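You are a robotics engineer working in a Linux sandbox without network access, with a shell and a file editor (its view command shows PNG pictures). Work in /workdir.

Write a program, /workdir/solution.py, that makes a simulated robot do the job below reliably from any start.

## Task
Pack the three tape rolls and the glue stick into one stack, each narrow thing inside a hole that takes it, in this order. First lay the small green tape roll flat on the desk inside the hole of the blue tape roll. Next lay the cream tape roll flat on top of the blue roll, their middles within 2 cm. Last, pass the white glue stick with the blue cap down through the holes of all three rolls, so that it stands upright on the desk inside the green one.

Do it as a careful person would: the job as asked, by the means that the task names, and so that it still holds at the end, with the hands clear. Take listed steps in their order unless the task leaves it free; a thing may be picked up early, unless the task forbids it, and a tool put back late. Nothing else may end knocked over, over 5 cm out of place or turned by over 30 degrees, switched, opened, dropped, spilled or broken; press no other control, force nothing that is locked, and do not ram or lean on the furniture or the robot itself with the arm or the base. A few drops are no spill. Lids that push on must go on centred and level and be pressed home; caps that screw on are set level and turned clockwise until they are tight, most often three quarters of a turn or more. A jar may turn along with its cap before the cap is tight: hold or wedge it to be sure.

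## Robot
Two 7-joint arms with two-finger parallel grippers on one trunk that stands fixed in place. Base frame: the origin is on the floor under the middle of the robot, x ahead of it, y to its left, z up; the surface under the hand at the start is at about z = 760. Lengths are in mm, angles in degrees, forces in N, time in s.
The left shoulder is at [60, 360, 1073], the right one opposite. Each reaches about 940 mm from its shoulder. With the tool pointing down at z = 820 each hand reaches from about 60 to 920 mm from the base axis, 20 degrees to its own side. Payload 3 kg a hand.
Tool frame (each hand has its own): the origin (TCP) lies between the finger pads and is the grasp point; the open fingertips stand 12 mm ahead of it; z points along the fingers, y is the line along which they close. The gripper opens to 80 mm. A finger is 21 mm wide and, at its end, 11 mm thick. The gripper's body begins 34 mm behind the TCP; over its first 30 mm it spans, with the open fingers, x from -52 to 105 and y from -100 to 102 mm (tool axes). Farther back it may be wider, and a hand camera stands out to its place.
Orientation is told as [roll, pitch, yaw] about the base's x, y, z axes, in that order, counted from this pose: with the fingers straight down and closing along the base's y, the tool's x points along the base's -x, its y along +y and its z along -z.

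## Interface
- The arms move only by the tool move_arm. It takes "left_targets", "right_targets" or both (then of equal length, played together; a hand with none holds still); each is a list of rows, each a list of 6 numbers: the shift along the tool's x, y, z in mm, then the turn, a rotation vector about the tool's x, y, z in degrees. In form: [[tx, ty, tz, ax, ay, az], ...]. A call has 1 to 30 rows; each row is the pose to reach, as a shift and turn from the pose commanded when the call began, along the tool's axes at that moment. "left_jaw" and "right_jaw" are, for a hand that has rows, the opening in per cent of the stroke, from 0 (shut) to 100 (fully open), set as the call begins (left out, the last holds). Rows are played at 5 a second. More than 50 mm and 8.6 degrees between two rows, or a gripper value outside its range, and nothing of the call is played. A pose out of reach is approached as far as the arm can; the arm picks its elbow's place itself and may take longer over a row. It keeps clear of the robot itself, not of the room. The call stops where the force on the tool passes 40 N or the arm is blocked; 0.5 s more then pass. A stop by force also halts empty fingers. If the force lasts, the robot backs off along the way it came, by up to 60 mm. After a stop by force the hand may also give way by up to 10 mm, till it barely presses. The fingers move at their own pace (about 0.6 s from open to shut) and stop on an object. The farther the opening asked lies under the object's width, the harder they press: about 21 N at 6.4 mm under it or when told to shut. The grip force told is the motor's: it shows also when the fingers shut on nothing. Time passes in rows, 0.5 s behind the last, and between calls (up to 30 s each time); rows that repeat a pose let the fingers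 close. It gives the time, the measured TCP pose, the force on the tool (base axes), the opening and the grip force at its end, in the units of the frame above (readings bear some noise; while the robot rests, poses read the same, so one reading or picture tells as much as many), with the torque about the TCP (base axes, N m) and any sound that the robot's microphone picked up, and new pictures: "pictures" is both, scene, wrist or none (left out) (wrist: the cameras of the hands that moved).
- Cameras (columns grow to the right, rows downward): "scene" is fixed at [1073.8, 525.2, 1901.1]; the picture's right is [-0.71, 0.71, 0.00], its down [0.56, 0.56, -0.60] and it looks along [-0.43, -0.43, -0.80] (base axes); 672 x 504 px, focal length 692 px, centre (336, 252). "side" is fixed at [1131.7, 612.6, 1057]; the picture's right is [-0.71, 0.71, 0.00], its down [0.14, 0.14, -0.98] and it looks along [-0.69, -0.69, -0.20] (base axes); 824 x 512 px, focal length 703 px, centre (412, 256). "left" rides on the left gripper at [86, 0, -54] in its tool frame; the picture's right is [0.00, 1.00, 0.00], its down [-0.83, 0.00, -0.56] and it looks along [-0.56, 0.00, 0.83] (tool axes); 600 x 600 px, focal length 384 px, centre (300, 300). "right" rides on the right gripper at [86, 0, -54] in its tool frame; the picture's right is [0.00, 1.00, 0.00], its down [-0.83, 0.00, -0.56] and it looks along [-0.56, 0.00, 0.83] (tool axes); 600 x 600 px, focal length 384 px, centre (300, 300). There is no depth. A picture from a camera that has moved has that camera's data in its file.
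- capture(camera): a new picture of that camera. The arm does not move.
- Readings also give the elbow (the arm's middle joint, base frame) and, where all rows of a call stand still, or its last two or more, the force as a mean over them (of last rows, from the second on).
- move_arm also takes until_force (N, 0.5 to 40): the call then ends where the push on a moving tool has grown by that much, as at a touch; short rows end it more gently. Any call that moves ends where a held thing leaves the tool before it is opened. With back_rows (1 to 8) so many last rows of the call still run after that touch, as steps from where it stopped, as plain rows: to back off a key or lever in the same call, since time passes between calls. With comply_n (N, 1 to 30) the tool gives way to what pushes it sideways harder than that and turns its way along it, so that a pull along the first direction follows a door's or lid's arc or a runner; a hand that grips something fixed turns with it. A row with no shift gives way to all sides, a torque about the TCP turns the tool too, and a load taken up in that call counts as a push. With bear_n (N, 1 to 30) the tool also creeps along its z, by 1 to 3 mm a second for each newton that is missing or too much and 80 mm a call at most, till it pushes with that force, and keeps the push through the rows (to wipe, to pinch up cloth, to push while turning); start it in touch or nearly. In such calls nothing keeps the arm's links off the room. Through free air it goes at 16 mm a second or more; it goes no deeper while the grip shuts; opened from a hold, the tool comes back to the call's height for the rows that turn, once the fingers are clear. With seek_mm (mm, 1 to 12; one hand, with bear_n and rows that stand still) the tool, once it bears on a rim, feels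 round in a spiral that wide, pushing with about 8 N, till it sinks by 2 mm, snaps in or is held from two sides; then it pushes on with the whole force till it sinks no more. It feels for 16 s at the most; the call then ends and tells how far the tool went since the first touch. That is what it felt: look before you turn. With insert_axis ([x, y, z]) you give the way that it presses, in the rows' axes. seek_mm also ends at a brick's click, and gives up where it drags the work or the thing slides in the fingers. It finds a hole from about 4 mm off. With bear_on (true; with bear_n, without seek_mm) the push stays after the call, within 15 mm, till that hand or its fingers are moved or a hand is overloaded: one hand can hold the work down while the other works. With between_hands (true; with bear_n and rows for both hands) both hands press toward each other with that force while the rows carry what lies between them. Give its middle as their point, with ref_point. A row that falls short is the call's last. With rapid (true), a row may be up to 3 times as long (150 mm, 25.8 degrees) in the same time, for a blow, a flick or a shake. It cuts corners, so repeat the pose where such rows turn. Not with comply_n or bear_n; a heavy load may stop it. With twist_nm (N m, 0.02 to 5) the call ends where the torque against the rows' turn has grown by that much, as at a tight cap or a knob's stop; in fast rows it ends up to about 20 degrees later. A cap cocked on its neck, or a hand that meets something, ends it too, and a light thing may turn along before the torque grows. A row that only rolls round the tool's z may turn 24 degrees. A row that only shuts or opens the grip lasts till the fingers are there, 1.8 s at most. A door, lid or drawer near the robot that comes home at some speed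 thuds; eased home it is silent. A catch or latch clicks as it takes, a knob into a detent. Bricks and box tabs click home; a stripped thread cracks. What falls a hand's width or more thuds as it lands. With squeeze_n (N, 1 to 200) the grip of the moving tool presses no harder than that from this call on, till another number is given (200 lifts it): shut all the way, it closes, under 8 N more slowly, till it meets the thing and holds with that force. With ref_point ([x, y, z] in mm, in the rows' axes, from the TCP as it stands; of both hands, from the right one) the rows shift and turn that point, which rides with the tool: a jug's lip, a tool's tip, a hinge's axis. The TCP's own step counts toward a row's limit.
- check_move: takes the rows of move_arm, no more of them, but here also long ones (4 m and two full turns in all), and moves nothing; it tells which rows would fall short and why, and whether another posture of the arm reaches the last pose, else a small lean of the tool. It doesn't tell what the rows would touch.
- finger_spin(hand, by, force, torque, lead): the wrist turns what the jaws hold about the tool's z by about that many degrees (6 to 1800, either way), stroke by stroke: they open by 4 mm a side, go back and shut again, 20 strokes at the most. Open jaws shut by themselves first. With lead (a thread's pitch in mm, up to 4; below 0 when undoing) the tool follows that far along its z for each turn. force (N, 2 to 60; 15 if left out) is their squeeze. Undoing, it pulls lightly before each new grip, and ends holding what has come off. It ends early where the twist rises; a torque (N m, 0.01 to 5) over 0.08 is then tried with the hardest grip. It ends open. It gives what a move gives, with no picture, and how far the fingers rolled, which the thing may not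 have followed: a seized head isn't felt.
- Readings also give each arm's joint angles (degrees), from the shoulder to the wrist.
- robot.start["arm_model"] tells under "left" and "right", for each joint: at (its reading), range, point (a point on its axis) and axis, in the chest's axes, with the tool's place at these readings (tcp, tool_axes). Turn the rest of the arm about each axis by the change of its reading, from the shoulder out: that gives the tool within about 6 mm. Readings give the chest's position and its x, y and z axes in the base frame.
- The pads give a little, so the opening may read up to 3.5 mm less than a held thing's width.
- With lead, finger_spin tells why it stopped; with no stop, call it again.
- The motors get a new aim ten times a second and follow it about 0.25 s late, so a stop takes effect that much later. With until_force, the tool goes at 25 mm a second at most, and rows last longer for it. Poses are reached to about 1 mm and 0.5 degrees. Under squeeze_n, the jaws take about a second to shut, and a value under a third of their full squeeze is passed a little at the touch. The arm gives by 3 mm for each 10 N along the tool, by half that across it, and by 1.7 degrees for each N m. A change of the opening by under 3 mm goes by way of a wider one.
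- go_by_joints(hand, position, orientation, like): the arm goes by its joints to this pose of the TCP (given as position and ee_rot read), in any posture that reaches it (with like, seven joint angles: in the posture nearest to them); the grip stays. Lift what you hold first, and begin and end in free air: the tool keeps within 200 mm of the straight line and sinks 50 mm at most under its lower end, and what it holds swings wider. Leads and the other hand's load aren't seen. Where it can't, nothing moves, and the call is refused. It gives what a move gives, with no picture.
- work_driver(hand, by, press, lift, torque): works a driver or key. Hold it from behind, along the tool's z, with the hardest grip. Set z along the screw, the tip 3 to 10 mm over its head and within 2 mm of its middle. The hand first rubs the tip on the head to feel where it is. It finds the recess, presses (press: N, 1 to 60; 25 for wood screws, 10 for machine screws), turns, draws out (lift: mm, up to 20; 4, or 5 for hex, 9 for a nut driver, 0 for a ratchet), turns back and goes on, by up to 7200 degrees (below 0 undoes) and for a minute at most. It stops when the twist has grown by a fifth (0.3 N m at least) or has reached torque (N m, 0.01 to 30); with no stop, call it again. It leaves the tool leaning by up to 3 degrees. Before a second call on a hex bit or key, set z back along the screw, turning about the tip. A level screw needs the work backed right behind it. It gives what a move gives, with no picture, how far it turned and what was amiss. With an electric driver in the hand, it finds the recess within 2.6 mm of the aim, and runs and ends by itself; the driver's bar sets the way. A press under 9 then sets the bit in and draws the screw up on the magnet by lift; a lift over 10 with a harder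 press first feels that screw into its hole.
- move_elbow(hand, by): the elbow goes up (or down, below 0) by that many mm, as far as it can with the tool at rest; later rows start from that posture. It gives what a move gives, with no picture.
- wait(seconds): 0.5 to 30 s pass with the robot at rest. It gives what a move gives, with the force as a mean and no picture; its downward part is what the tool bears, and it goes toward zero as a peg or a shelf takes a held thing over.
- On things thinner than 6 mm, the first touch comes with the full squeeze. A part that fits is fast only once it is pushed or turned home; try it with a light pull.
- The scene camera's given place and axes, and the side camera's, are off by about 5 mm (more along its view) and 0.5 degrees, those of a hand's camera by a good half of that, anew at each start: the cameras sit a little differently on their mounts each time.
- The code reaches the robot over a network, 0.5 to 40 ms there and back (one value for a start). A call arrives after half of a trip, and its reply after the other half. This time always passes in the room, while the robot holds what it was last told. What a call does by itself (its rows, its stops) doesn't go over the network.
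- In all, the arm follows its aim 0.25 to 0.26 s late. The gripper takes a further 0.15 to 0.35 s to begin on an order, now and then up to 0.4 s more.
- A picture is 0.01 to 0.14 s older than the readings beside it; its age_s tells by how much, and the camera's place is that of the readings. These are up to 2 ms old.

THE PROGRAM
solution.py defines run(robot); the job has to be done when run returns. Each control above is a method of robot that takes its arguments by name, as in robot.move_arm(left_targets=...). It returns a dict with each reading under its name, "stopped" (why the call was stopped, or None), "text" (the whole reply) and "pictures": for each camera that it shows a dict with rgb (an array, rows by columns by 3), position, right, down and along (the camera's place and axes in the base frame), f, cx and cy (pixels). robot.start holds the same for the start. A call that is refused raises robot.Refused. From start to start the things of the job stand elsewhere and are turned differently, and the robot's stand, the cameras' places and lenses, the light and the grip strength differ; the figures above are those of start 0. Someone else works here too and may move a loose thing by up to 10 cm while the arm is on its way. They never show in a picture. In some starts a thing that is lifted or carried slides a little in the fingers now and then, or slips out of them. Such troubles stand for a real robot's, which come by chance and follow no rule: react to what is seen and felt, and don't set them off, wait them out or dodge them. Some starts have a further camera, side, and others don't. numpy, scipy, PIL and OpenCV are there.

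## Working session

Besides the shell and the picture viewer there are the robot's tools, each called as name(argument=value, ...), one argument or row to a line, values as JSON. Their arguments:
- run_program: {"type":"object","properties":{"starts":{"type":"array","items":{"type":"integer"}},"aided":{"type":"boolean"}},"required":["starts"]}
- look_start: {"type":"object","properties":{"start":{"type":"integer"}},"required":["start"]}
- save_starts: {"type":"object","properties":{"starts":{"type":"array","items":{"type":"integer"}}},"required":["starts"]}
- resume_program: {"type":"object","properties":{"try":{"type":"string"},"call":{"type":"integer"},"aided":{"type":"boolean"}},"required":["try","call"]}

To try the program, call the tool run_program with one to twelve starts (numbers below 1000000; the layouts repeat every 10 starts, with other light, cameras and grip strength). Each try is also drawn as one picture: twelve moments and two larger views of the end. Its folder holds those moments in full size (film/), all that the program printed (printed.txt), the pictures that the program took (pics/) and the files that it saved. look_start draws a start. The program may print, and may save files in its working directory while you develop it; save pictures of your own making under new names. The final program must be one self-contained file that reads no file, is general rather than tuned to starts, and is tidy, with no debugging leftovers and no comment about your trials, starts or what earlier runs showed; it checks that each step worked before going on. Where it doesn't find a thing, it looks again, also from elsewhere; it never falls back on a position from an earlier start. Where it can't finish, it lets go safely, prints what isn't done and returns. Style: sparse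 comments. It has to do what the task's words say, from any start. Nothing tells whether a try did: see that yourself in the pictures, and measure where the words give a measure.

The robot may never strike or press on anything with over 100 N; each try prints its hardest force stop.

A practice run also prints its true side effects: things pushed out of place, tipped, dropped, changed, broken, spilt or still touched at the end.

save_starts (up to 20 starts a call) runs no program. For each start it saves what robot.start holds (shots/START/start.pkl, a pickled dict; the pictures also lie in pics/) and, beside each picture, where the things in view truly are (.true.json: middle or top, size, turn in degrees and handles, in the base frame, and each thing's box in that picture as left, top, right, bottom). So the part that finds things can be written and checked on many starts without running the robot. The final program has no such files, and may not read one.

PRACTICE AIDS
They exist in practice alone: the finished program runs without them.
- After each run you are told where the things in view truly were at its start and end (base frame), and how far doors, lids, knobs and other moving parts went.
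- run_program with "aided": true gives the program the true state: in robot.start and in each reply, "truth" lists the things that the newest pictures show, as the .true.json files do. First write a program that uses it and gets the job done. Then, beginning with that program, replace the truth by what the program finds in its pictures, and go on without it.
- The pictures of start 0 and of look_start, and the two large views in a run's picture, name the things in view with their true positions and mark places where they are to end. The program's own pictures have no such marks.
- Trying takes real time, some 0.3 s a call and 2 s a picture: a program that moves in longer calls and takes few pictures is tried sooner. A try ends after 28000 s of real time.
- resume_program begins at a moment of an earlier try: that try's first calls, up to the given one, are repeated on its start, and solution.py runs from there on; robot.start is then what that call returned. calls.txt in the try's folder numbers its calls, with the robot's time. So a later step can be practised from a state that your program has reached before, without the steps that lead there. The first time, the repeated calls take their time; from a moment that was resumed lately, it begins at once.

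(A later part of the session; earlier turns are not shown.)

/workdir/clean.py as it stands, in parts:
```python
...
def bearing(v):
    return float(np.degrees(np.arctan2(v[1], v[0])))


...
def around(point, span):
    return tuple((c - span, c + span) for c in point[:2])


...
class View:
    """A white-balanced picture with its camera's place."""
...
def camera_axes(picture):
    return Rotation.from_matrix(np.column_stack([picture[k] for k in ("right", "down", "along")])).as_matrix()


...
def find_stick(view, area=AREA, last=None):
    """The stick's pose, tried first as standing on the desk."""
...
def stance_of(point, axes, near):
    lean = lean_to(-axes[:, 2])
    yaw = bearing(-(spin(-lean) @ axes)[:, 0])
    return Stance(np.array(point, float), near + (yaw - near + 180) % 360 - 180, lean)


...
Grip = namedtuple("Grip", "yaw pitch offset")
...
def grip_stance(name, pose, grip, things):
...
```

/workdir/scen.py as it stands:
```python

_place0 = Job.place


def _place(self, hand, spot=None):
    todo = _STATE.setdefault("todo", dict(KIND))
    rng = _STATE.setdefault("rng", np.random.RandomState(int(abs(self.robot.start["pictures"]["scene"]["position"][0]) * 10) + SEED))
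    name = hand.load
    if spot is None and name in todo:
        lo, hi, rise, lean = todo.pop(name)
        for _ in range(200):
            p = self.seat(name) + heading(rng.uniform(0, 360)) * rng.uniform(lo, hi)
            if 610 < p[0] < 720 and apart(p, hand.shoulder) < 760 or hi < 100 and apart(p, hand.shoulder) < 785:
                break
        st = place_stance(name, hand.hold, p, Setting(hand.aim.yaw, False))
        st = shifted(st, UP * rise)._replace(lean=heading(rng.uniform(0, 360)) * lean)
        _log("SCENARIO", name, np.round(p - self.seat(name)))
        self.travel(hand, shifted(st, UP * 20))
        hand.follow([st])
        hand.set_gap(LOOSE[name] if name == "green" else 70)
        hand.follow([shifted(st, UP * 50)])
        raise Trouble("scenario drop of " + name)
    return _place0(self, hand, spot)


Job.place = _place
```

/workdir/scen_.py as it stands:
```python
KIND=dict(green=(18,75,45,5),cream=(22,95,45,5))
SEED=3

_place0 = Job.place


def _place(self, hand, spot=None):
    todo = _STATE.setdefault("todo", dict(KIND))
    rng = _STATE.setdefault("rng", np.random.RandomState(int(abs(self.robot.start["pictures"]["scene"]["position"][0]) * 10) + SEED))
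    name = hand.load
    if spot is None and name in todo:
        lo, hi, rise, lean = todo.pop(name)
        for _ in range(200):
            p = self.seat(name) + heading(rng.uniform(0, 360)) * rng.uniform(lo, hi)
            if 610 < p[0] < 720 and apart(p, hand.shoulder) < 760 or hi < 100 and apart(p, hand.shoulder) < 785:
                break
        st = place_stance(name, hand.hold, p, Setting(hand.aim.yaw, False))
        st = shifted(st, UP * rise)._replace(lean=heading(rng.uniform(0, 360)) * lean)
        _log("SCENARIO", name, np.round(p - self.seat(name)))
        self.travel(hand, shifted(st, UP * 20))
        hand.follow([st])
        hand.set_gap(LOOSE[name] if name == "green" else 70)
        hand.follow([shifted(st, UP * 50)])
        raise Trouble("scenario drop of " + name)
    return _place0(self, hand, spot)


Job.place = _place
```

run_program(
  starts=[110,111,112,113,114,115],
)

```text
start 110: the program ran to its end; ended at 300 s after 181 calls; force stops 0; side effects: none; picture: runs/018_start110/film.png
truly, at the start (base frame, mm): insulating tape middle [626.0, 286.0, 769.0], turned 1.0 degrees; desk top top [950.0, -150.0, 760.0], turned -90.0 degrees; masking tape middle [619.0, -430.0, 772.0], turned -31.0 degrees; masking tape middle [620.0, -161.0, 772.0], turned -90.0 degrees; glue stick middle [777.0, 155.0, 808.0], turned 10.0 degrees; sponge middle [855.0, 220.0, 776.0]; art brush middle [828.0, -220.0, 765.0], turned -88.0 degrees; marker pen middle [855.0, -200.0, 769.0], turned -93.0 degrees; bench scale tare button middle [849.0, -5.0, 779.0], slid to -0.0 (shut 0.0, open 2.0); usb stick middle [835.0, -435.0, 764.0], turned -70.0 degrees
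truly, at the end (base frame, mm): insulating tape middle [620.0, -165.0, 769.0], turned 5.0 degrees; desk top top [950.0, -150.0, 760.0], turned -90.0 degrees; masking tape middle [620.0, -162.0, 797.0], turned -32.0 degrees; masking tape middle [620.0, -161.0, 772.0], turned -90.0 degrees; glue stick middle [618.0, -165.0, 808.0], turned 158.0 degrees
truly, parts that move: bench scale tare button slides from 0 (shut) to 2 (open) mm: -0 at the start, -0 to -0 on the way, -0 at the end; dryer start key slides from 0 (shut) to 2 (open) mm: -0 at the start, -0 to -0 on the way, -0 at the end; dryer dial turns from 0 (shut) to 120 (open) degrees: 0 at the start, 0 to 0 on the way, 0 at the end; top cabinet drawer slides from 0 (shut) to 335 (open) mm: 0 at the start, 0 to 0 on the way, 0 at the end; second cabinet drawer slides from 0 (shut) to 335 (open) mm: 0 at the start, 0 to 0 on the way, 0 at the end; small printer spool turntable turns from 0 (shut) to 360 (open) degrees: -0 at the start, -0 to -0 on the way, -0 at the end
Trying again: the glue stick left the fingers.
Trying again: the right arm fell short.
Trying again: the cream roll isn't where it was.
Trying again: the right arm fell short.
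Done: the rolls are stacked and the glue stick stands inside them.

start 111: the program ran to its end; ended at 190 s after 133 calls; force stops 0; side effects: none; picture: runs/018_start111/film.png
truly, at the start (base frame, mm): insulating tape middle [541.0, 46.0, 769.0], turned 146.0 degrees; desk top top [900.0, -150.0, 760.0], turned -90.0 degrees; masking tape middle [627.0, -390.0, 772.0], turned 104.0 degrees; masking tape middle [597.0, -82.0, 772.0], turned -90.0 degrees; glue stick middle [583.0, 178.0, 808.0], turned 60.0 degrees; sponge middle [805.0, 220.0, 776.0]; bench scale tare button middle [799.0, -5.0, 779.0], slid to -0.0 (shut 0.0, open 2.0); art brush middle [778.0, -220.0, 765.0], turned -88.0 degrees; usb stick middle [785.0, -435.0, 764.0], turned -70.0 degrees; bench scale middle [885.0, 50.0, 769.0], turned -90.0 degrees; marker pen middle [805.0, -200.0, 769.0], turned -93.0 degrees; sanding block middle [915.0, 220.0, 776.0], turned -10.0 degrees; filler tin lid middle [798.0, -85.0, 762.0], turned -65.0 degrees; printed enclosure middle [865.0, -330.0, 771.0], turned -90.0 degrees; brass nozzle middle [857.0, -435.0, 769.0], turned -90.0 degrees; printed plaque middle [862.0, -215.0, 767.0], turned -90.0 degrees
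truly, at the end (base frame, mm): insulating tape middle [596.0, -83.0, 769.0], turned 145.0 degrees; desk top top [900.0, -150.0, 760.0], turned -90.0 degrees; masking tape middle [597.0, -82.0, 797.0], turned 105.0 degrees; masking tape middle [597.0, -82.0, 772.0], turned -90.0 degrees; glue stick middle [596.0, -83.0, 808.0], turned 59.0 degrees; usb stick middle [785.0, -435.0, 764.0], turned -70.0 degrees; small printer dial middle [615.0, -841.0, 803.0], turned to 0.0 degrees (shut 0.0, open 120.0)
truly, parts that move: bench scale tare button slides from 0 (shut) to 2 (open) mm: -0 at the start, -0 to -0 on the way, -0 at the end; dryer dial turns from 0 (shut) to 120 (open) degrees: 0 at the start, 0 to 0 on the way, 0 at the end; dryer start key slides from 0 (shut) to 2 (open) mm: -0 at the start, -0 to -0 on the way, -0 at the end; top cabinet drawer slides from 0 (shut) to 335 (open) mm: 0 at the start, 0 to 0 on the way, 0 at the end; small printer dial turns from 0 (shut) to 120 (open) degrees: 0 at the start, 0 to 0 on the way, 0 at the end
Trying again: the green roll isn't where it was.
Trying again: the cream roll left the fingers.
Done: the rolls are stacked and the glue stick stands inside them.

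start 112: the program ran to its end; ended at 167 s after 105 calls; force stops 0; side effects: none; picture: runs/018_start112/film.png
truly, at the start (base frame, mm): insulating tape middle [621.0, 50.0, 769.0], turned 91.0 degrees; desk top top [900.0, -100.0, 760.0], turned -90.0 degrees; masking tape middle [603.0, -345.0, 772.0], turned 171.0 degrees; masking tape middle [654.0, -85.0, 772.0], turned -90.0 degrees; glue stick middle [701.0, 289.0, 808.0], turned -101.0 degrees; sponge middle [805.0, 270.0, 776.0]; bench scale tare button middle [799.0, 45.0, 779.0], slid to -0.0 (shut 0.0, open 2.0); bench scale middle [885.0, 100.0, 769.0], turned -90.0 degrees; sanding block middle [915.0, 270.0, 776.0], turned -10.0 degrees; filler tin lid middle [798.0, -35.0, 762.0], turned -65.0 degrees; art brush middle [778.0, -170.0, 765.0], turned -88.0 degrees; marker pen middle [805.0, -150.0, 769.0], turned -93.0 degrees; filler tin middle [865.0, -65.0, 771.0], turned -90.0 degrees; folded cleaning cloth middle [870.0, 440.0, 770.0], turned -86.0 degrees; usb stick middle [785.0, -385.0, 764.0], turned -70.0 degrees
truly, at the end (base frame, mm): insulating tape middle [582.0, -30.0, 769.0], turned 92.0 degrees; desk top top [900.0, -100.0, 760.0], turned -90.0 degrees; masking tape middle [582.0, -30.0, 797.0], turned 166.0 degrees; masking tape middle [583.0, -30.0, 772.0], turned -93.0 degrees; glue stick middle [582.0, -30.0, 808.0], turned -103.0 degrees; usb stick middle [785.0, -385.0, 764.0], turned -70.0 degrees
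truly, parts that move: bench scale tare button slides from 0 (shut) to 2 (open) mm: -0 at the start, -0 to -0 on the way, -0 at the end; dryer start key slides from 0 (shut) to 2 (open) mm: -0 at the start, -0 to -0 on the way, -0 at the end; dryer dial turns from 0 (shut) to 120 (open) degrees: 0 at the start, 0 to 0 on the way, 0 at the end; dryer lid turns from 0 (shut) to 95 (open) degrees: -0 at the start, -0 to -0 on the way, -0 at the end; small printer dial turns from 0 (shut) to 120 (open) degrees: 0 at the start, 0 to 0 on the way, 0 at the end; top cabinet drawer slides from 0 (shut) to 335 (open) mm: 0 at the start, 0 to 0 on the way, 0 at the end
Done: the rolls are stacked and the glue stick stands inside them.

start 113: the program ran to its end; ended at 153 s after 89 calls; force stops 0; side effects: none; picture: runs/018_start113/film.png
truly, at the start (base frame, mm): insulating tape middle [694.0, 62.0, 769.0], turned 11.0 degrees; desk top top [900.0, -200.0, 760.0], turned -90.0 degrees; masking tape middle [578.0, -547.0, 772.0], turned 0.0 degrees; masking tape middle [615.0, -159.0, 772.0], turned -90.0 degrees; glue stick middle [644.0, -53.0, 808.0], turned -23.0 degrees; sponge middle [805.0, 170.0, 776.0]; art brush middle [778.0, -270.0, 765.0], turned -88.0 degrees; bench scale tare button middle [799.0, -55.0, 779.0], slid to -0.0 (shut 0.0, open 2.0); marker pen middle [805.0, -250.0, 769.0], turned -93.0 degrees; sanding block middle [915.0, 170.0, 776.0], turned -10.0 degrees; bench scale middle [885.0, 0.0, 769.0], turned -90.0 degrees; usb stick middle [785.0, -485.0, 764.0], turned -70.0 degrees; filler tin lid middle [798.0, -135.0, 762.0], turned -65.0 degrees; folded cleaning cloth middle [870.0, 340.0, 770.0], turned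 -86.0 degrees
truly, at the end (base frame, mm): insulating tape middle [616.0, -159.0, 769.0], turned 26.0 degrees; desk top top [900.0, -200.0, 760.0], turned -90.0 degrees; masking tape middle [615.0, -159.0, 797.0], turned 1.0 degrees; masking tape middle [615.0, -159.0, 772.0], turned -90.0 degrees; glue stick middle [616.0, -159.0, 808.0], turned -24.0 degrees; usb stick middle [785.0, -485.0, 764.0], turned -70.0 degrees; art brush middle [778.0, -270.0, 765.0], turned -88.0 degrees
truly, parts that move: bench scale tare button slides from 0 (shut) to 2 (open) mm: -0 at the start, -0 to -0 on the way, -0 at the end; dryer dial turns from 0 (shut) to 120 (open) degrees: 0 at the start, 0 to 0 on the way, 0 at the end; dryer start key slides from 0 (shut) to 2 (open) mm: -0 at the start, -0 to -0 on the way, -0 at the end; top cabinet drawer slides from 0 (shut) to 335 (open) mm: 0 at the start, 0 to 0 on the way, 0 at the end
Done: the rolls are stacked and the glue stick stands inside them.

start 114: the program ran to its end; ended at 199 s after 125 calls; force stops 0; side effects: none; picture: runs/018_start114/film.png
truly, at the start (base frame, mm): insulating tape middle [768.0, 1.0, 769.0], turned 2.0 degrees; desk top top [950.0, -200.0, 760.0], turned -90.0 degrees; masking tape middle [700.0, -524.0, 772.0], turned -167.0 degrees; masking tape middle [706.0, -219.0, 772.0], turned -90.0 degrees; glue stick middle [783.0, 158.0, 808.0], turned -4.0 degrees; sponge middle [855.0, 170.0, 776.0]; bench scale tare button middle [849.0, -55.0, 779.0], slid to -0.0 (shut 0.0, open 2.0); sanding block middle [965.0, 170.0, 776.0], turned -10.0 degrees; folded cleaning cloth middle [920.0, 340.0, 770.0], turned -86.0 degrees; usb stick middle [835.0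, -485.0, 764.0], turned -70.0 degrees; art brush middle [828.0, -270.0, 765.0], turned -88.0 degrees; bench scale middle [935.0, 0.0, 769.0], turned -90.0 degrees; marker pen middle [855.0, -250.0, 769.0], turned -93.0 degrees; filler tin lid middle [848.0, -135.0, 762.0], turned -65.0 degrees
truly, at the end (base frame, mm): insulating tape middle [707.0, -219.0, 769.0], turned 7.0 degrees; desk top top [950.0, -200.0, 760.0], turned -90.0 degrees; masking tape middle [705.0, -219.0, 797.0], turned -167.0 degrees; masking tape middle [706.0, -219.0, 772.0], turned -90.0 degrees; glue stick middle [707.0, -218.0, 808.0], turned -3.0 degrees
truly, parts that move: bench scale tare button slides from 0 (shut) to 2 (open) mm: -0 at the start, -0 to -0 on the way, -0 at the end; dryer start key slides from 0 (shut) to 2 (open) mm: -0 at the start, -0 to -0 on the way, -0 at the end; dryer dial turns from 0 (shut) to 120 (open) degrees: 0 at the start, 0 to 0 on the way, 0 at the end; small printer spool turntable turns from 0 (shut) to 360 (open) degrees: -0 at the start, -0 to -0 on the way, -0 at the end; top cabinet drawer slides from 0 (shut) to 335 (open) mm: 0 at the start, 0 to 0 on the way, 0 at the end
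Trying again: the green roll isn't where it was.
Done: the rolls are stacked and the glue stick stands inside them.

start 115: the program ran to its end; ended at 167 s after 103 calls; force stops 0; side effects: none; picture: runs/018_start115/film.png
truly, at the start (base frame, mm): insulating tape middle [677.0, 127.0, 769.0], turned 32.0 degrees; desk top top [900.0, -100.0, 760.0], turned -90.0 degrees; masking tape middle [604.0, -402.0, 772.0], turned 170.0 degrees; masking tape middle [658.0, -139.0, 772.0], turned -90.0 degrees; glue stick middle [620.0, 290.0, 808.0], turned -70.0 degrees; bench scale tare button middle [799.0, 45.0, 779.0], slid to -0.0 (shut 0.0, open 2.0); sponge middle [805.0, 270.0, 776.0]; filler tin lid middle [798.0, -35.0, 762.0], turned -65.0 degrees; bench scale middle [885.0, 100.0, 769.0], turned -90.0 degrees; art brush middle [778.0, -170.0, 765.0], turned -88.0 degrees; filler tin middle [865.0, -65.0, 771.0], turned -90.0 degrees; sanding block middle [915.0, 270.0, 776.0], turned -10.0 degrees; marker pen middle [805.0, -150.0, 769.0], turned -93.0 degrees
truly, at the end (base frame, mm): insulating tape middle [657.0, -139.0, 769.0], turned 35.0 degrees; desk top top [900.0, -100.0, 760.0], turned -90.0 degrees; masking tape middle [657.0, -139.0, 797.0], turned 169.0 degrees; masking tape middle [658.0, -139.0, 772.0], turned -90.0 degrees; glue stick middle [658.0, -139.0, 808.0], turned -70.0 degrees; usb stick middle [785.0, -385.0, 764.0], turned -70.0 degrees
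truly, parts that move: bench scale tare button slides from 0 (shut) to 2 (open) mm: -0 at the start, -0 to -0 on the way, -0 at the end; dryer start key slides from 0 (shut) to 2 (open) mm: -0 at the start, -0 to -0 on the way, -0 at the end; dryer dial turns from 0 (shut) to 120 (open) degrees: 0 at the start, 0 to 0 on the way, 0 at the end; small printer spool turntable turns from 0 (shut) to 360 (open) degrees: -0 at the start, -0 to -0 on the way, -0 at the end
Done: the rolls are stacked and the glue stick stands inside them.
```

View /workdir/runs/018_start110/film.png

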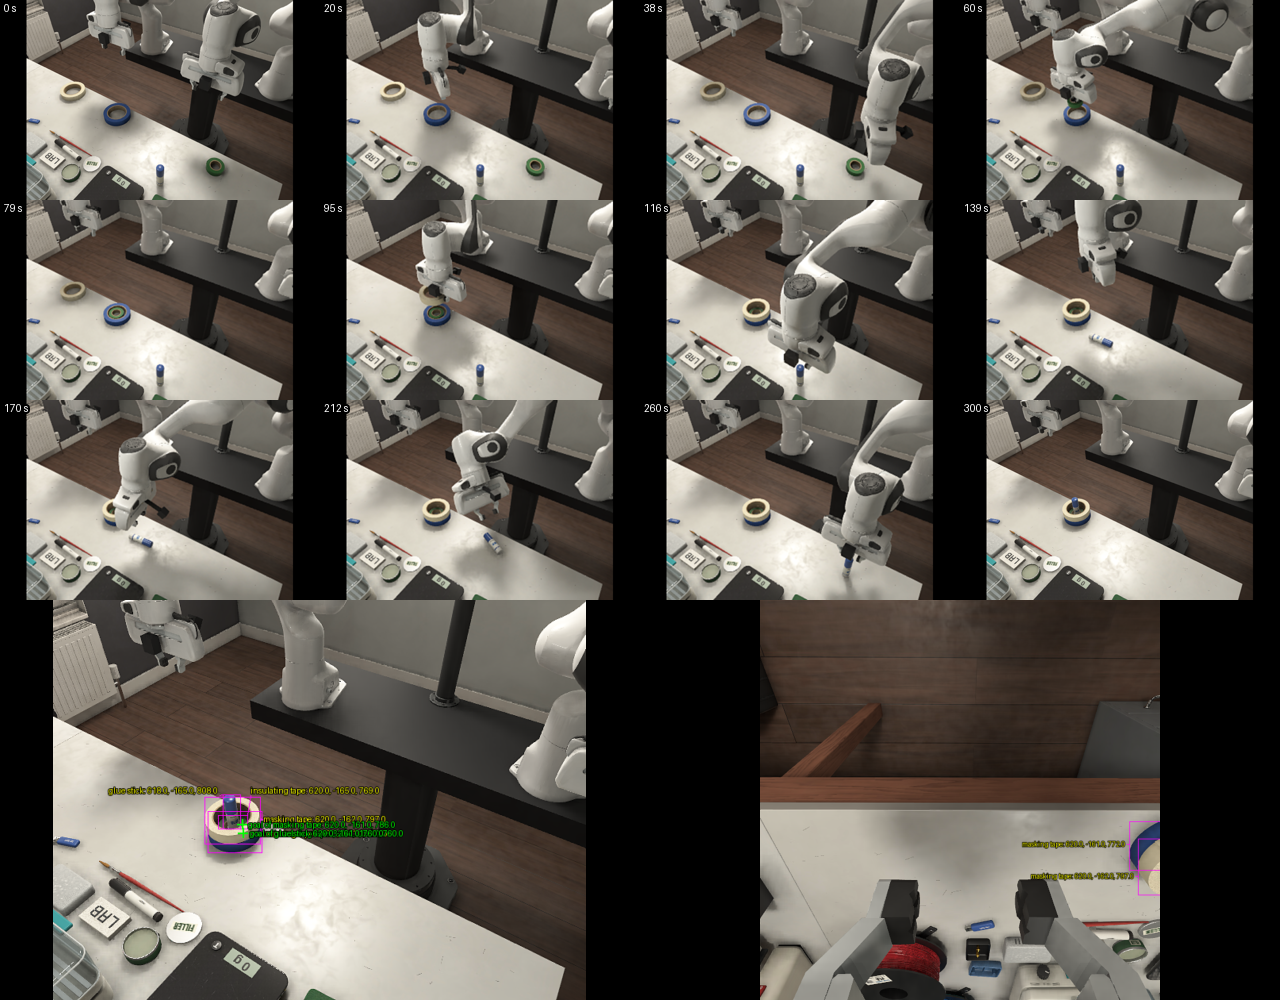

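```bash
cd /workdir && cat runs/018_start110/printed.txt; ls runs/018_start110/pics | grep png | tr '\n' ' '; echo; awk 'NR>=105' runs/018_start110/calls.txt | cut -c1-100 | paste - - - -; cat runs/018_start110/pics/$(ls runs/018_start110/pics | grep json | tail -1); cat mk.sh; cat mks.sh; cat lg.py | head -50
```

```text
Trying again: the glue stick left the fingers.
Trying again: the right arm fell short.
Trying again: the cream roll isn't where it was.
Trying again: the right arm fell short.
Done: the rolls are stacked and the glue stick stands inside them.
000_left.png 000_right.png 000_scene.png 000_side.png 003_left.png 004_right.png 009_right.png 011_right.png 014_right.png 016_right.png 020_left.png 023_left.png 026_left.png 028_left.png 032_left.png 038_left.png 042_left.png 046_left.png 050_left.png 055_left.png 058_left.png 064_right.png 070_right.png 074_right.png 078_right.png 082_right.png 089_right.png 094_left.png 098_left.png 102_left.png 106_left.png 108_left.png 110_left.png 116_right.png 124_right.png 129_left.png 131_left.png 134_left.png 139_left.png 143_left.png 153_left.png 155_left.png 159_left.png 162_left.png 165_left.png 169_left.png 172_left.png 179_left.png 184_right.png 188_left.png 191_left.png 195_left.png 198_left.png 202_left.png 208_left.png 214_right.png 
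105 173.3 s move_arm	106 174.0 s move_arm	107 177.0 s move_arm	108 178.5 s move_arm
109 179.2 s move_arm	110 180.2 s move_arm	111 186.8 s move_arm	112 188.3 s move_arm
113 189.0 s move_arm	114 189.8 s move_arm	115 191.9 s move_arm	116 192.6 s move_arm
117 193.4 s move_arm	118 194.1 s move_arm	119 194.8 s move_arm	120 195.5 s move_arm
121 197.3 s move_arm	122 198.8 s move_arm	123 199.7 s move_arm	124 200.6 s move_arm
125 201.3 s move_arm	126 205.6 s move_arm	127 206.3 s move_arm	128 208.3 s check_move
129 212.2 s move_arm	130 212.9 s move_arm	131 214.5 s move_arm	132 215.2 s move_arm
133 215.9 s move_arm	134 219.0 s move_arm	135 220.5 s move_arm	136 221.2 s move_arm
137 222.2 s move_arm	138 227.0 s move_arm	139 227.7 s move_arm	140 228.5 s move_arm
141 231.2 s move_arm	142 231.8 s move_arm	143 232.8 s move_arm	144 233.5 s move_arm
145 234.4 s move_arm	146 236.0 s move_arm	147 236.8 s move_arm	148 237.5 s move_arm
149 238.2 s move_arm	150 246.2 s move_arm	151 246.2 s check_move	152 249.1 s move_arm
153 250.5 s move_arm	154 254.0 s move_arm	155 254.0 s check_move	156 256.4 s move_arm
157 257.1 s move_arm	158 258.2 s move_arm	159 258.9 s move_arm	160 259.6 s move_arm
161 262.9 s move_arm	162 264.5 s move_arm	163 265.2 s move_arm	164 267.2 s move_arm
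165 272.0 s move_arm	166 272.7 s move_arm	167 275.1 s move_arm	168 277.4 s move_arm
169 278.1 s move_arm	170 279.9 s move_arm	171 283.0 s move_arm	172 284.5 s move_arm
173 285.3 s move_arm	174 286.0 s move_arm	175 286.7 s move_arm	176 291.9 s move_arm
177 294.4 s move_arm	178 295.9 s wait	179 296.8 s move_arm	180 297.5 s move_arm
181 300.4 s move_arm			
{"position": [539.5, -195.4, 1001.1], "right": [-0.3323, 0.9432, -0.0026], "down": [0.7794, 0.2762, 0.5624], "along": [0.5311, 0.1849, -0.8269], "f": 383.8, "cx": 300.0, "cy": 300.0, "age_s": 0.026}#!/bin/sh
cd /workdir
cat p_vision.py p_motion.py p_job.py > clean.py
if [ "$1" = clean ]; then cp clean.py solution.py; else cat clean.py p_dev.py $2 > solution.py; fi
python3 -c "import solution"
#!/bin/sh
cd /workdir; (echo "KIND=$1"; echo "SEED=${2:-0}"; cat scen.py) > scen_.py; ./mk.sh dev scen_.py
import sys,re
# compact log: lg.py dir [from to] ; -m shows moves
a=[x for x in sys.argv[1:] if x[0]!='-']; moves='-m' in sys.argv
lo,hi=(int(a[1]),int(a[2])) if len(a)>2 else (0,10**9)
n=0
for l in open(a[0]+'/log.txt'):
    l=l.rstrip(); m=re.match(r'  #(\d+)',l)
    if m: n=int(m[1])
    if not lo<=n<=hi: continue
    if m and not moves and 'stopped' not in l and 'short' not in l: continue
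    if m and "'pictures'" in l and '-p' not in sys.argv: continue
    l=l.replace('np.int64','').replace('np.float64','').replace('.0,',',').replace('.0]',']').replace(', ',' ').replace('the force on the tool changed by as muc','touch').replace("{'until_force': 4}",'uf').replace(' tilt 0.0 brg 0','').replace(' tilt 0 z',' z')
    l=re.sub(r' +',' ',l); l=re.sub(r' \((left|right) hand\)','',l)
    print(('' if m else f'{n}:')+l[:210])
```

```bash
cd /workdir && ./mk.sh dev && cat p_dev.py | head -90
```

```text
import pickle as _pickle, time as _time, traceback as _tb
_run = run
_LOG = []
_SHOTS = []
_STATE = {}


def _log(*a):
    _LOG.append(" ".join(str(x) for x in a))


def _fmt(p):
    return "None" if p is None else f"{np.round(p.point, 1).tolist()} tilt {tilt(p.axis):.1f} brg {bearing(p.axis):.0f} q {p.quality:.2f}"


def _truth(name):
    out = []
    for t in _STATE.get("truth", []):
        n = {"insulating tape": "green", "glue stick": "stick", "masking tape": "mask"}.get(t["name"])
        if n == name or n == "mask" and name in ("blue", "cream"):
            out.append(f"{t['centre']} tilt {t['tilt']} z {t['foot_top_z']}")
    return " TRUE " + " ; ".join(out) if out else ""


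class _Proxy:
    def __init__(self, robot):
        self._r, self.start, self.Refused, self.n = robot, robot.start, robot.Refused, 0

    def __getattr__(self, k):
        f = getattr(self._r, k)

        def call(**kw):
            r = f(**kw)
            self.n += 1
            if "truth" in r:
                _STATE["truth"] = r["truth"]
            if k == "move_arm":
                h = "left" if "left_targets" in kw else "right"
                _STATE["t"] = r["t"]
                _log(f"  #{self.n} t {r['t']} {h} rows {len(kw[h + '_targets'])}", r[h + "_position"], r[h + "_ee_rot"], "gap", r[h + "_finger_gap"],
                     {a: b for a, b in kw.items() if "targets" not in a} or "", (r["stopped"] or "")[:70])
            elif k == "check_move":
                _log(f"  #{self.n} check", r["text"][:150])
            return r
        return call


def _wrap(cls, name, after):
    f = getattr(cls, name)

    def g(self, *a, **k):
        r = f(self, *a, **k)
        after(self, r, *a, **k)
        return r
    setattr(cls, name, g)


def _announce(cls, name):
    f = getattr(cls, name)

    def g(self, *a, **k):
        _log(name.upper(), *[x.side if isinstance(x, Hand) else np.round(x, 1) if isinstance(x, np.ndarray) else x for x in a])
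        try:
            return f(self, *a, **k)
        except Trouble as e:
            _log("!!", name, e)
            raise
    setattr(cls, name, g)


_wrap(Job, "sight", lambda s, r, v, n, *a: _log("    sight", n, _fmt(r), _truth(n)))
_wrap(Job, "check_hold", lambda s, r, h: _log("    hold", h.load, np.round(h.hold.point, 1), np.round(h.hold.axis, 3), _fmt(s.known[h.load]), _truth(h.load)))
_wrap(Job, "survey", lambda s, r: [_log("    survey", n, _fmt(p), _truth(n)) for n, p in s.known.items()])
_wrap(Job, "search", lambda s, r, n, *a: _log("    found", n, _fmt(s.known[n]), _truth(n)))
_wrap(Job, "stack_stayed", lambda s, r, *a: r or _log("    stayed ->", r))
_wrap(Job, "touch_down", lambda s, r, *a: r or _log("    touch ->", r))
_wrap(Job, "free_spots", lambda s, r, *a: _log("    spots ->", [p[:2].tolist() for p in r]))
_ls = least_squares
_wrap(Hand, "calibrate", lambda s, r, sg, lv: _log("    mount", s.calibrated, np.round(s.mount[0], 2), [np.round(p, 1).tolist() for _, p in sg]))
_wrap(Hand, "view_of", lambda s, r, p, st: _SHOTS.append(dict(n=s.robot.n, side=s.side, pic=p, origin=r.origin, axes=r.axes, load=s.load, now=tuple(st), truth=_STATE.get("truth"), cal=s.calibrated)))
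for _n in ("pick", "place", "search", "calibrate", "inspect", "let_go", "bring"):
    _announce(Job, _n)


def run(robot):
    _LOG.clear(); _SHOTS.clear(); _STATE.clear()
    _STATE["truth"] = robot.start.get("truth", [])
    t0 = _time.process_time()
```

run_program(
  starts=[110],
  aided=true,
)

```text
start 110: the program ran to its end; ended at 167 s after 100 calls; force stops 0; side effects: none; picture: runs/019_start110/film.png
truly, at the start (base frame, mm): insulating tape middle [626.0, 286.0, 769.0], turned 1.0 degrees; desk top top [950.0, -150.0, 760.0], turned -90.0 degrees; masking tape middle [619.0, -430.0, 772.0], turned -31.0 degrees; masking tape middle [620.0, -161.0, 772.0], turned -90.0 degrees; glue stick middle [777.0, 155.0, 808.0], turned 10.0 degrees; sponge middle [855.0, 220.0, 776.0]; art brush middle [828.0, -220.0, 765.0], turned -88.0 degrees; marker pen middle [855.0, -200.0, 769.0], turned -93.0 degrees; bench scale tare button middle [849.0, -5.0, 779.0], slid to -0.0 (shut 0.0, open 2.0); usb stick middle [835.0, -435.0, 764.0], turned -70.0 degrees
truly, at the end (base frame, mm): insulating tape middle [619.0, -164.0, 769.0], turned 5.0 degrees; desk top top [950.0, -150.0, 760.0], turned -90.0 degrees; masking tape middle [620.0, -163.0, 797.0], turned -32.0 degrees; masking tape middle [620.0, -161.0, 772.0], turned -90.0 degrees; glue stick middle [618.0, -164.0, 808.0], turned 4.0 degrees
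truly, parts that move: bench scale tare button slides from 0 (shut) to 2 (open) mm: -0 at the start, -0 to -0 on the way, -0 at the end; dryer start key slides from 0 (shut) to 2 (open) mm: -0 at the start, -0 to -0 on the way, -0 at the end; dryer dial turns from 0 (shut) to 120 (open) degrees: 0 at the start, 0 to 0 on the way, 0 at the end; top cabinet drawer slides from 0 (shut) to 335 (open) mm: 0 at the start, 0 to 0 on the way, 0 at the end; second cabinet drawer slides from 0 (shut) to 335 (open) mm: 0 at the start, 0 to 0 on the way, 0 at the end; small printer spool turntable turns from 0 (shut) to 360 (open) degrees: -0 at the start, -0 to -0 on the way, -0 at the end
Done: the rolls are stacked and the glue stick stands inside them.
```

```bash
cd /workdir && ./mk.sh clean && md5sum solution.py keep/v1.py; d=$(ls -d runs/*start110 | tail -1); echo $d; grep -n -i "short\|Trying" $d/log.txt | cut -c1-400
```

```text
3b5a5b2a8b55a5d0183ff93fa685973b  solution.py
3b5a5b2a8b55a5d0183ff93fa685973b  keep/v1.py
runs/019_start110
```

```bash
cd /workdir && grep -n wait runs/018_start110/calls.txt; awk 'NR>=78 && NR<=104' runs/018_start110/calls.txt | paste - - - -; for n in 116_right 124_right 184_right 214_right; do cat runs/018_start110/pics/$n.json; echo; done; grep -c wait runs/01[678]_*/calls.txt; python3 - <<'E'
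import pickle
s=pickle.load(open('shots/0/start.pkl','rb'))
for side in ('left','right'):
    m=s['arm_model'][side]
    print(side,{k:m[k] for k in m})
E
```

```text
95:95 153.9 s wait
97:97 156.1 s wait
178:178 295.9 s wait
78 119.7 s move_arm	79 120.4 s move_arm	80 123.7 s move_arm	81 125.2 s move_arm
82 125.9 s move_arm	83 127.8 s move_arm	84 131.7 s move_arm	85 132.4 s move_arm
86 134.5 s move_arm	87 135.2 s move_arm	88 138.0 s move_arm	89 138.7 s move_arm
90 143.4 s move_arm	91 143.4 s check_move	92 149.7 s move_arm	93 150.4 s move_arm
94 152.4 s move_arm	95 153.9 s wait	96 154.6 s move_arm	97 156.1 s wait
98 157.1 s move_arm	99 160.2 s move_arm	100 160.9 s move_arm	101 165.5 s move_arm
102 165.5 s check_move	103 169.9 s move_arm	104 171.4 s move_arm	
{"position": [670.7, 1.2, 988.0], "right": [-0.9931, -0.1176, 0.0054], "down": [-0.1176, 0.993, 0.0069], "along": [-0.0062, 0.0062, -1.0], "f": 383.8, "cx": 300.0, "cy": 300.0, "age_s": 0.033}
{"position": [544.9, -97.3, 1075.6], "right": [-0.4792, 0.8776, -0.004], "down": [0.7273, 0.3997, 0.558], "along": [0.4913, 0.2645, -0.8298], "f": 383.8, "cx": 300.0, "cy": 300.0, "age_s": 0.023}
{"position": [527.1, -261.5, 952.7], "right": [-0.0033, 1.0, -0.0019], "down": [0.8268, 0.0038, 0.5626], "along": [0.5626, 0.0003, -0.8268], "f": 383.8, "cx": 300.0, "cy": 300.0, "age_s": 0.029}
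{"position": [539.5, -195.4, 1001.1], "right": [-0.3323, 0.9432, -0.0026], "down": [0.7794, 0.2762, 0.5624], "along": [0.5311, 0.1849, -0.8269], "f": 383.8, "cx": 300.0, "cy": 300.0, "age_s": 0.026}
runs/016_start100/calls.txt:0
runs/016_start101/calls.txt:0
runs/016_start102/calls.txt:0
runs/016_start103/calls.txt:0
runs/016_start104/calls.txt:0
runs/017_start105/calls.txt:0
runs/017_start106/calls.txt:0
runs/017_start107/calls.txt:0
runs/017_start108/calls.txt:0
runs/017_start109/calls.txt:0
runs/018_start110/calls.txt:3
runs/018_start111/calls.txt:0
runs/018_start112/calls.txt:0
runs/018_start113/calls.txt:0
runs/018_start114/calls.txt:0
runs/018_start115/calls.txt:0
left {'at': [20.39, -1.03, 4.47, 122.24, 0.09, 58.79, 24.79], 'range': [[-164.0, 164.0], [-99.0, 99.0], [-164.0, 164.0], [6.0, 174.0], [-164.0, 164.0], [-33.0, 179.0], [-209.0, 119.0]], 'point': [[60.0, 360.0, 0.0], [60.0, 360.0, 0.0], [54.7, 362.0, 315.9], [129.5, 327.3, 317.4], [466.4, 171.4, 189.0], [466.4, 171.4, 189.0], [546.3, 134.5, 82.0]], 'axis': [[0.0, 0.0, -1.0], [0.3484, 0.9373, 0.0], [0.0168, -0.0062, -0.9998], [0.4204, 0.9073, 0.0014], [-0.7763, 0.3589, 0.5182], [0.4197, 0.9077, 0.0], [0.0, 0.0, 1.0]], 'slides': [False, False, False, False, False, False, False], 'tcp': [546.3, 134.5, -18.0], 'tool_axes': [[-1.0, 0.0003, 0.0], [0.0003, 1.0, 0.0], [0.0, 0.0, -1.0]]}
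right {'at': [2.61, 1.64, -0.36, 133.58, 0.01, 44.79, 2.26], 'range': [[-164.0, 164.0], [-99.0, 99.0], [-164.0, 164.0], [6.0, 174.0], [-164.0, 164.0], [-33.0, 179.0], [-209.0, 119.0]], 'point': [[60.0, -360.0, 0.0], [60.0, -360.0, 0.0], [69.0, -359.6, 315.9], [151.4, -356.3, 313.5], [480.2, -343.4, 99.1], [480.2, -343.4, 99.1], [568.1, -340.0, -7.9]], 'axis': [[0.0, 0.0, 1.0], [-0.0456, 0.999, 0.0], [0.0285, 0.0013, 0.9996], [-0.0393, 0.9992, -0.0002], [0.7039, 0.0276, -0.7098], [-0.0391, 0.9992, 0.0], [0.0, 0.0, -1.0]], 'slides': [False, False, False, False, False, False, False], 'tcp': [568.1, -340.0, -107.9], 'tool_axes': [[-1.0, 0.0002, 0.0], [0.0002, 1.0, 0.0], [0.0, 0.0, -1.0]]}
```

```bash
cd /workdir && cat > solution.py <<'E'
def run(robot):
    s = robot.start
    print(s.get("text", "")[:1500])
    for k in ("right_position", "right_ee_rot", "right_joint angles", "right_elbow"):
        print(k, s.get(k))
E
```

```text
(no output)
```

resume_program(
  try="018_start110",
  call=94,
  aided=true,
)

```text
start 110: the program ran to its end; ended at 152 s after 0 calls; force stops 0; side effects: none; picture: runs/020_start110/film.png
truly, at the start (base frame, mm): insulating tape middle [626.0, 286.0, 769.0], turned 1.0 degrees; desk top top [950.0, -150.0, 760.0], turned -90.0 degrees; masking tape middle [619.0, -430.0, 772.0], turned -31.0 degrees; masking tape middle [620.0, -161.0, 772.0], turned -90.0 degrees; glue stick middle [777.0, 155.0, 808.0], turned 10.0 degrees; sponge middle [855.0, 220.0, 776.0]; art brush middle [828.0, -220.0, 765.0], turned -88.0 degrees; marker pen middle [855.0, -200.0, 769.0], turned -93.0 degrees; bench scale tare button middle [849.0, -5.0, 779.0], slid to -0.0 (shut 0.0, open 2.0); usb stick middle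 [835.0, -435.0, 764.0], turned -70.0 degrees
truly, at the end (base frame, mm): insulating tape middle [620.0, -165.0, 769.0], turned 5.0 degrees; desk top top [950.0, -150.0, 760.0], turned -90.0 degrees; masking tape middle [619.0, -163.0, 797.0], turned -32.0 degrees; masking tape middle [620.0, -161.0, 772.0], turned -90.0 degrees; glue stick middle [678.0, -53.0, 808.0], turned 3.0 degrees; bench scale tare button middle [849.0, -5.0, 779.0], slid to -0.0 (shut 0.0, open 2.0); filler tin lid middle [848.0, -85.0, 762.0], turned -65.0 degrees; sponge middle [855.0, 220.0, 776.0]; bench scale middle [935.0, 50.0, 769.0], turned -90.0 degrees; filler tin middle [915.0, -115.0, 771.0], turned -90.0 degrees; marker pen middle [855.0, -200.0, 769.0], turned -93.0 degrees; art brush middle [828.0, -220.0, 765.0], turned -88.0 degrees; sanding block middle [965.0, 220.0, 776.0], turned -10.0 degrees; printed plaque middle [912.0, -215.0, 767.0], turned -90.0 degrees; top cabinet drawer middle [707.0, 250.0, 508.0], slid to 0.0 (shut 0.0, open 335.0); dryer start key middle [991.0, -225.0, 786.0], slid to -0.0 (shut 0.0, open 2.0)
truly, parts that move: bench scale tare button slides from 0 (shut) to 2 (open) mm: -0 at the start, -0 to -0 on the way, -0 at the end; dryer start key slides from 0 (shut) to 2 (open) mm: -0 at the start, -0 to -0 on the way, -0 at the end; dryer dial turns from 0 (shut) to 120 (open) degrees: 0 at the start, 0 to 0 on the way, 0 at the end; top cabinet drawer slides from 0 (shut) to 335 (open) mm: 0 at the start, 0 to 0 on the way, 0 at the end; second cabinet drawer slides from 0 (shut) to 335 (open) mm: 0 at the start, 0 to 0 on the way, 0 at the end; small printer spool turntable turns from 0 (shut) to 360 (open) degrees: -0 at the start,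 -0 to -0 on the way, -0 at the end
t: 151.6
left_position: [434.9, 467.4, 990.6]
left_ee_rot: [0.4, -0.1, -0.1]
left_wrist_force: [-0.7, 0.1, 0.3]
left_torque: [0.01, -0.04, 0.04]
left_finger_gap: 0.0
left_finger_force: 34.3
left_joint angles: [4.7, -22.4, -21.1, 153.6, -11.1, 47.8, -7.5]
left_elbow: [13.8, 395.0, 1394.8]
right_position: [669.4, 44.0, 818.4]
right_ee_rot: [1.0, 33.9, 96.7]
right_wrist_force: [-0.4, 0.1, 0.0]
right_torque: [0.02, -0.01, 0.01]
right_finger_gap: 41.9
right_finger_force: 0.1
right_joint angles: [37.4, 71.4, 8.3, 41.6, -34.4, 90.0, -47.8]
right_elbow: [311.3, -150.7, 1095.9]
right joints allow a turn about the tool's z of: [170.0, -160.0]
chest position: [-0.3, -0.2, 1073.0]
chest axes: [[1.0, 0.0, 0.0001], [0.0, 1.0, 0.0], [-0.0001, 0.0, 1.0]]
right_position [669.4, 44.0, 818.4]
right_ee_rot [1.0, 33.9, 96.7]
right_joint angles [37.4, 71.4, 8.3, 41.6, -34.4, 90.0, -47.8]
right_elbow [311.3, -150.7, 1095.9]
```

resume_program(
  try="018_start110",
  call=177,
  aided=true,
)

```text
start 110: the program ran to its end; ended at 295 s after 0 calls; force stops 0; side effects: none; picture: runs/021_start110/film.png
truly, at the start (base frame, mm): insulating tape middle [626.0, 286.0, 769.0], turned 1.0 degrees; desk top top [950.0, -150.0, 760.0], turned -90.0 degrees; masking tape middle [619.0, -430.0, 772.0], turned -31.0 degrees; masking tape middle [620.0, -161.0, 772.0], turned -90.0 degrees; glue stick middle [777.0, 155.0, 808.0], turned 10.0 degrees; sponge middle [855.0, 220.0, 776.0]; art brush middle [828.0, -220.0, 765.0], turned -88.0 degrees; marker pen middle [855.0, -200.0, 769.0], turned -93.0 degrees; bench scale tare button middle [849.0, -5.0, 779.0], slid to -0.0 (shut 0.0, open 2.0); usb stick middle [835.0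, -435.0, 764.0], turned -70.0 degrees
truly, at the end (base frame, mm): insulating tape middle [620.0, -165.0, 769.0], turned 5.0 degrees; desk top top [950.0, -150.0, 760.0], turned -90.0 degrees; masking tape middle [619.0, -163.0, 797.0], turned -32.0 degrees; masking tape middle [620.0, -161.0, 772.0], turned -90.0 degrees; glue stick middle [678.0, -53.0, 808.0], turned 3.0 degrees; art brush middle [828.0, -220.0, 765.0], turned -88.0 degrees; marker pen middle [855.0, -200.0, 769.0], turned -93.0 degrees; filler tin lid middle [848.0, -85.0, 762.0], turned -65.0 degrees; bench scale tare button middle [849.0, -5.0, 779.0], slid to -0.0 (shut 0.0, open 2.0); printed plaque middle [912.0, -215.0, 767.0], turned -90.0 degrees; filler tin middle [915.0, -115.0, 771.0], turned -90.0 degrees; printed enclosure middle [915.0, -330.0, 771.0], turned -90.0 degrees; usb stick middle [835.0, -435.0, 764.0], turned -70.0 degrees; dryer start key middle [991.0, -225.0, 786.0], slid to -0.0 (shut 0.0, open 2.0); dryer dial middle [984.0, -288.0, 784.0], turned to 0.0 degrees (shut 0.0, open 120.0); bench scale middle [935.0, 50.0, 769.0], turned -90.0 degrees
truly, parts that move: bench scale tare button slides from 0 (shut) to 2 (open) mm: -0 at the start, -0 to -0 on the way, -0 at the end; top cabinet drawer slides from 0 (shut) to 335 (open) mm: 0 at the start, 0 to 0 on the way, 0 at the end; dryer start key slides from 0 (shut) to 2 (open) mm: -0 at the start, -0 to -0 on the way, -0 at the end; dryer dial turns from 0 (shut) to 120 (open) degrees: 0 at the start, 0 to 0 on the way, 0 at the end
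t: 295.2
left_position: [436.1, 464.0, 994.3]
left_ee_rot: [0.1, 0.0, 0.2]
left_wrist_force: [-0.5, 0.1, 0.2]
left_torque: [0.01, -0.03, 0.04]
left_finger_gap: 41.9
left_finger_force: 0.1
left_joint angles: [6.0, -22.9, -21.9, 153.2, -11.3, 48.7, -6.7]
left_elbow: [11.8, 397.0, 1393.8]
right_position: [622.2, -166.1, 951.1]
right_ee_rot: [-0.1, -0.1, 19.2]
right_wrist_force: [-0.3, 0.0, -0.4]
right_torque: [0.01, 0.0, 0.01]
right_finger_gap: 39.9
right_finger_force: 0.1
right_joint angles: [13.1, 16.0, 6.2, 116.1, -2.5, 47.9, 1.5]
right_elbow: [220.3, -311.7, 1353.9]
right joints allow a turn about the tool's z of: [120.0, -240.0]
chest position: [-0.2, -0.1, 1073.0]
chest axes: [[1.0, 0.0, 0.0], [0.0, 1.0, 0.0], [0.0, 0.0, 1.0]]
right_position [622.2, -166.1, 951.1]
right_ee_rot [-0.1, -0.1, 19.2]
right_joint angles [13.1, 16.0, 6.2, 116.1, -2.5, 47.9, 1.5]
right_elbow [220.3, -311.7, 1353.9]
```

```bash
cd /workdir && ./mk.sh clean && md5sum solution.py
```

```text
3b5a5b2a8b55a5d0183ff93fa685973b  solution.py
```

```bash
cd /workdir && cat > t15.py <<'E'
import json, numpy as np
from PIL import Image
from clean import *
def pic(d,n):
    p=json.load(open(f'{d}/pics/{n}.json')); p['rgb']=np.array(Image.open(f'{d}/pics/{n}.png').convert('RGB')); return p
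d='runs/018_start110'
import glob,os
p0=pic(d,'000_right')
for f in sorted(glob.glob(d+'/pics/*_right.json')):
    n=os.path.basename(f)[:-5]; p=json.load(open(f))
    A=camera_axes(p); M=np.column_stack([[0,1,0],[-.827,0,-.562],[-.562,0,.827]])
    R=A@M.T; tcp=np.array(p['position'])-R@[86,0,-54]
    s=stance_of(tcp,R,0)
    print(n,np.round(tcp,1),round(s.yaw,1),np.round(s.lean,1))
v=View(pic(d,'116_right'))
st=find_stick(v,around([670,0],170)); print(st)
for pitch in (-56,):
  for off in (76,86):
    g=Grip(bearing(st.axis),pitch,off)
    s=grip_stance('stick',st,g,np.zeros((0,5))); print(g,s)
E
python3 t15.py; sed -n 1,200p runs/020_start110/printed.txt | head -5
```

```text
000_right [ 498.6 -249.   998.3] 0.0 [-0.1  0.9  0. ]
004_right [ 566.9 -361.6 1032.1] 0.1 [-0.2  0.8  0. ]
009_right [ 602.8 -164.5  968.8] 19.7 [-0.6  0.6  0. ]
011_right [ 615.1 -176.1  907.5] 74.8 [-0.8 -0.3  0. ]
014_right [ 599.  -145.6  906.9] -34.8 [-0.6 -0.6  0. ]
016_right [ 603.  -166.6  897. ] 19.6 [-0.  -0.9  0. ]
064_right [ 620.6 -378.3  895.4] 0.2 [ 0.6  0.7 -0. ]
070_right [ 617.8 -382.1  808.3] 0.2 [-0.9 -0.3  0. ]
074_right [ 617.  -381.5  776.3] 0.2 [-0.8 -0.4  0. ]
078_right [ 618.1 -113.4  893.1] 0.2 [-0.8 -0.4  0. ]
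082_right [ 615.9 -112.7  817.5] 0.3 [-0.8 -0.4  0. ]
089_right [ 619.3 -115.4  910. ] -0.2 [-0.8 -0.3  0. ]
116_right [665.3  42.3 895.3] 96.8 [-33.6  -3.7   0. ]
124_right [ 620.2  -56.4 1021.2] 28.6 [-0.9  0.4  0. ]
184_right [ 613.1 -261.3  898.8] 0.2 [-0.8 -0.3  0. ]
214_right [ 620.7 -166.9  947.1] 19.4 [-0.8 -0.4  0. ]
Pose(point=array([676.33355002, -43.86605452, 772.4       ]), axis=array([-0.10406594,  0.9945704 ,  0.        ]), quality=np.float64(0.9777777777777777))
Grip(yaw=95.97335379469737, pitch=-56, offset=76) Stance(point=array([668.42453892,  31.72129589, 778.81997636]), yaw=95.97335379469735, lean=array([-33.81539361,  -3.53824181,   0.        ]))
Grip(yaw=95.97335379469737, pitch=-56, offset=86) Stance(point=array([667.38387956,  41.6669999 , 778.81997636]), yaw=95.97335379469735, lean=array([-33.81539361,  -3.53824181,   0.        ]))
t: 151.6
left_position: [434.9, 467.4, 990.6]
left_ee_rot: [0.4, -0.1, -0.1]
left_wrist_force: [-0.7, 0.1, 0.3]
left_torque: [0.01, -0.04, 0.04]
```

```bash
cd /workdir && python3 - <<'E'
import re,glob,numpy as np
rows=[]
for f in sorted(glob.glob('runs/*/log.txt')):
    if int(f.split('/')[1][:3])<9: continue
    stops={'left':0,'right':0}
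    for l in open(f):
        m=re.match(r'  #(\d+) t \S+ (left|right) rows (\d+) (\[.*?\]) (\[.*?\])',l)
        if not m: continue
        h=m[2]; p=np.array(eval(m[4])); r=np.array(eval(m[5]))
        if 'force on the tool' in l or 'left the tool' in l: stops[h]+=1
        home=np.array([440,470 if h=='left' else -470,990])
        if np.linalg.norm(p-home)<25: rows.append((stops[h],np.linalg.norm(p-home),np.linalg.norm(r)))
rows=np.array(rows)
for k in range(0,9):
    s=rows[rows[:,0]==k] if k<8 else rows[rows[:,0]>=8]
    if len(s): print(k,len(s),'pos err median %.1f max %.1f'%(np.median(s[:,1]),s[:,1].max()),'rot median %.2f max %.2f'%(np.median(s[:,2]),s[:,2].max()))
E
grep -c "fell short" runs/*/printed.txt | grep -v ":0"; ls runs | wc -l
```

```text
0 95 pos err median 1.9 max 5.2 rot median 0.24 max 0.52
1 46 pos err median 2.3 max 8.0 rot median 0.22 max 0.64
2 19 pos err median 2.4 max 4.8 rot median 0.32 max 0.71
3 8 pos err median 2.3 max 5.7 rot median 0.30 max 0.45
4 6 pos err median 2.2 max 3.8 rot median 0.27 max 0.40
5 4 pos err median 1.8 max 3.4 rot median 0.43 max 0.54
8 1 pos err median 1.8 max 1.8 rot median 0.55 max 0.55
runs/008_start4/printed.txt:1
runs/012_start21/printed.txt:10
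runs/018_start110/printed.txt:2
67
```

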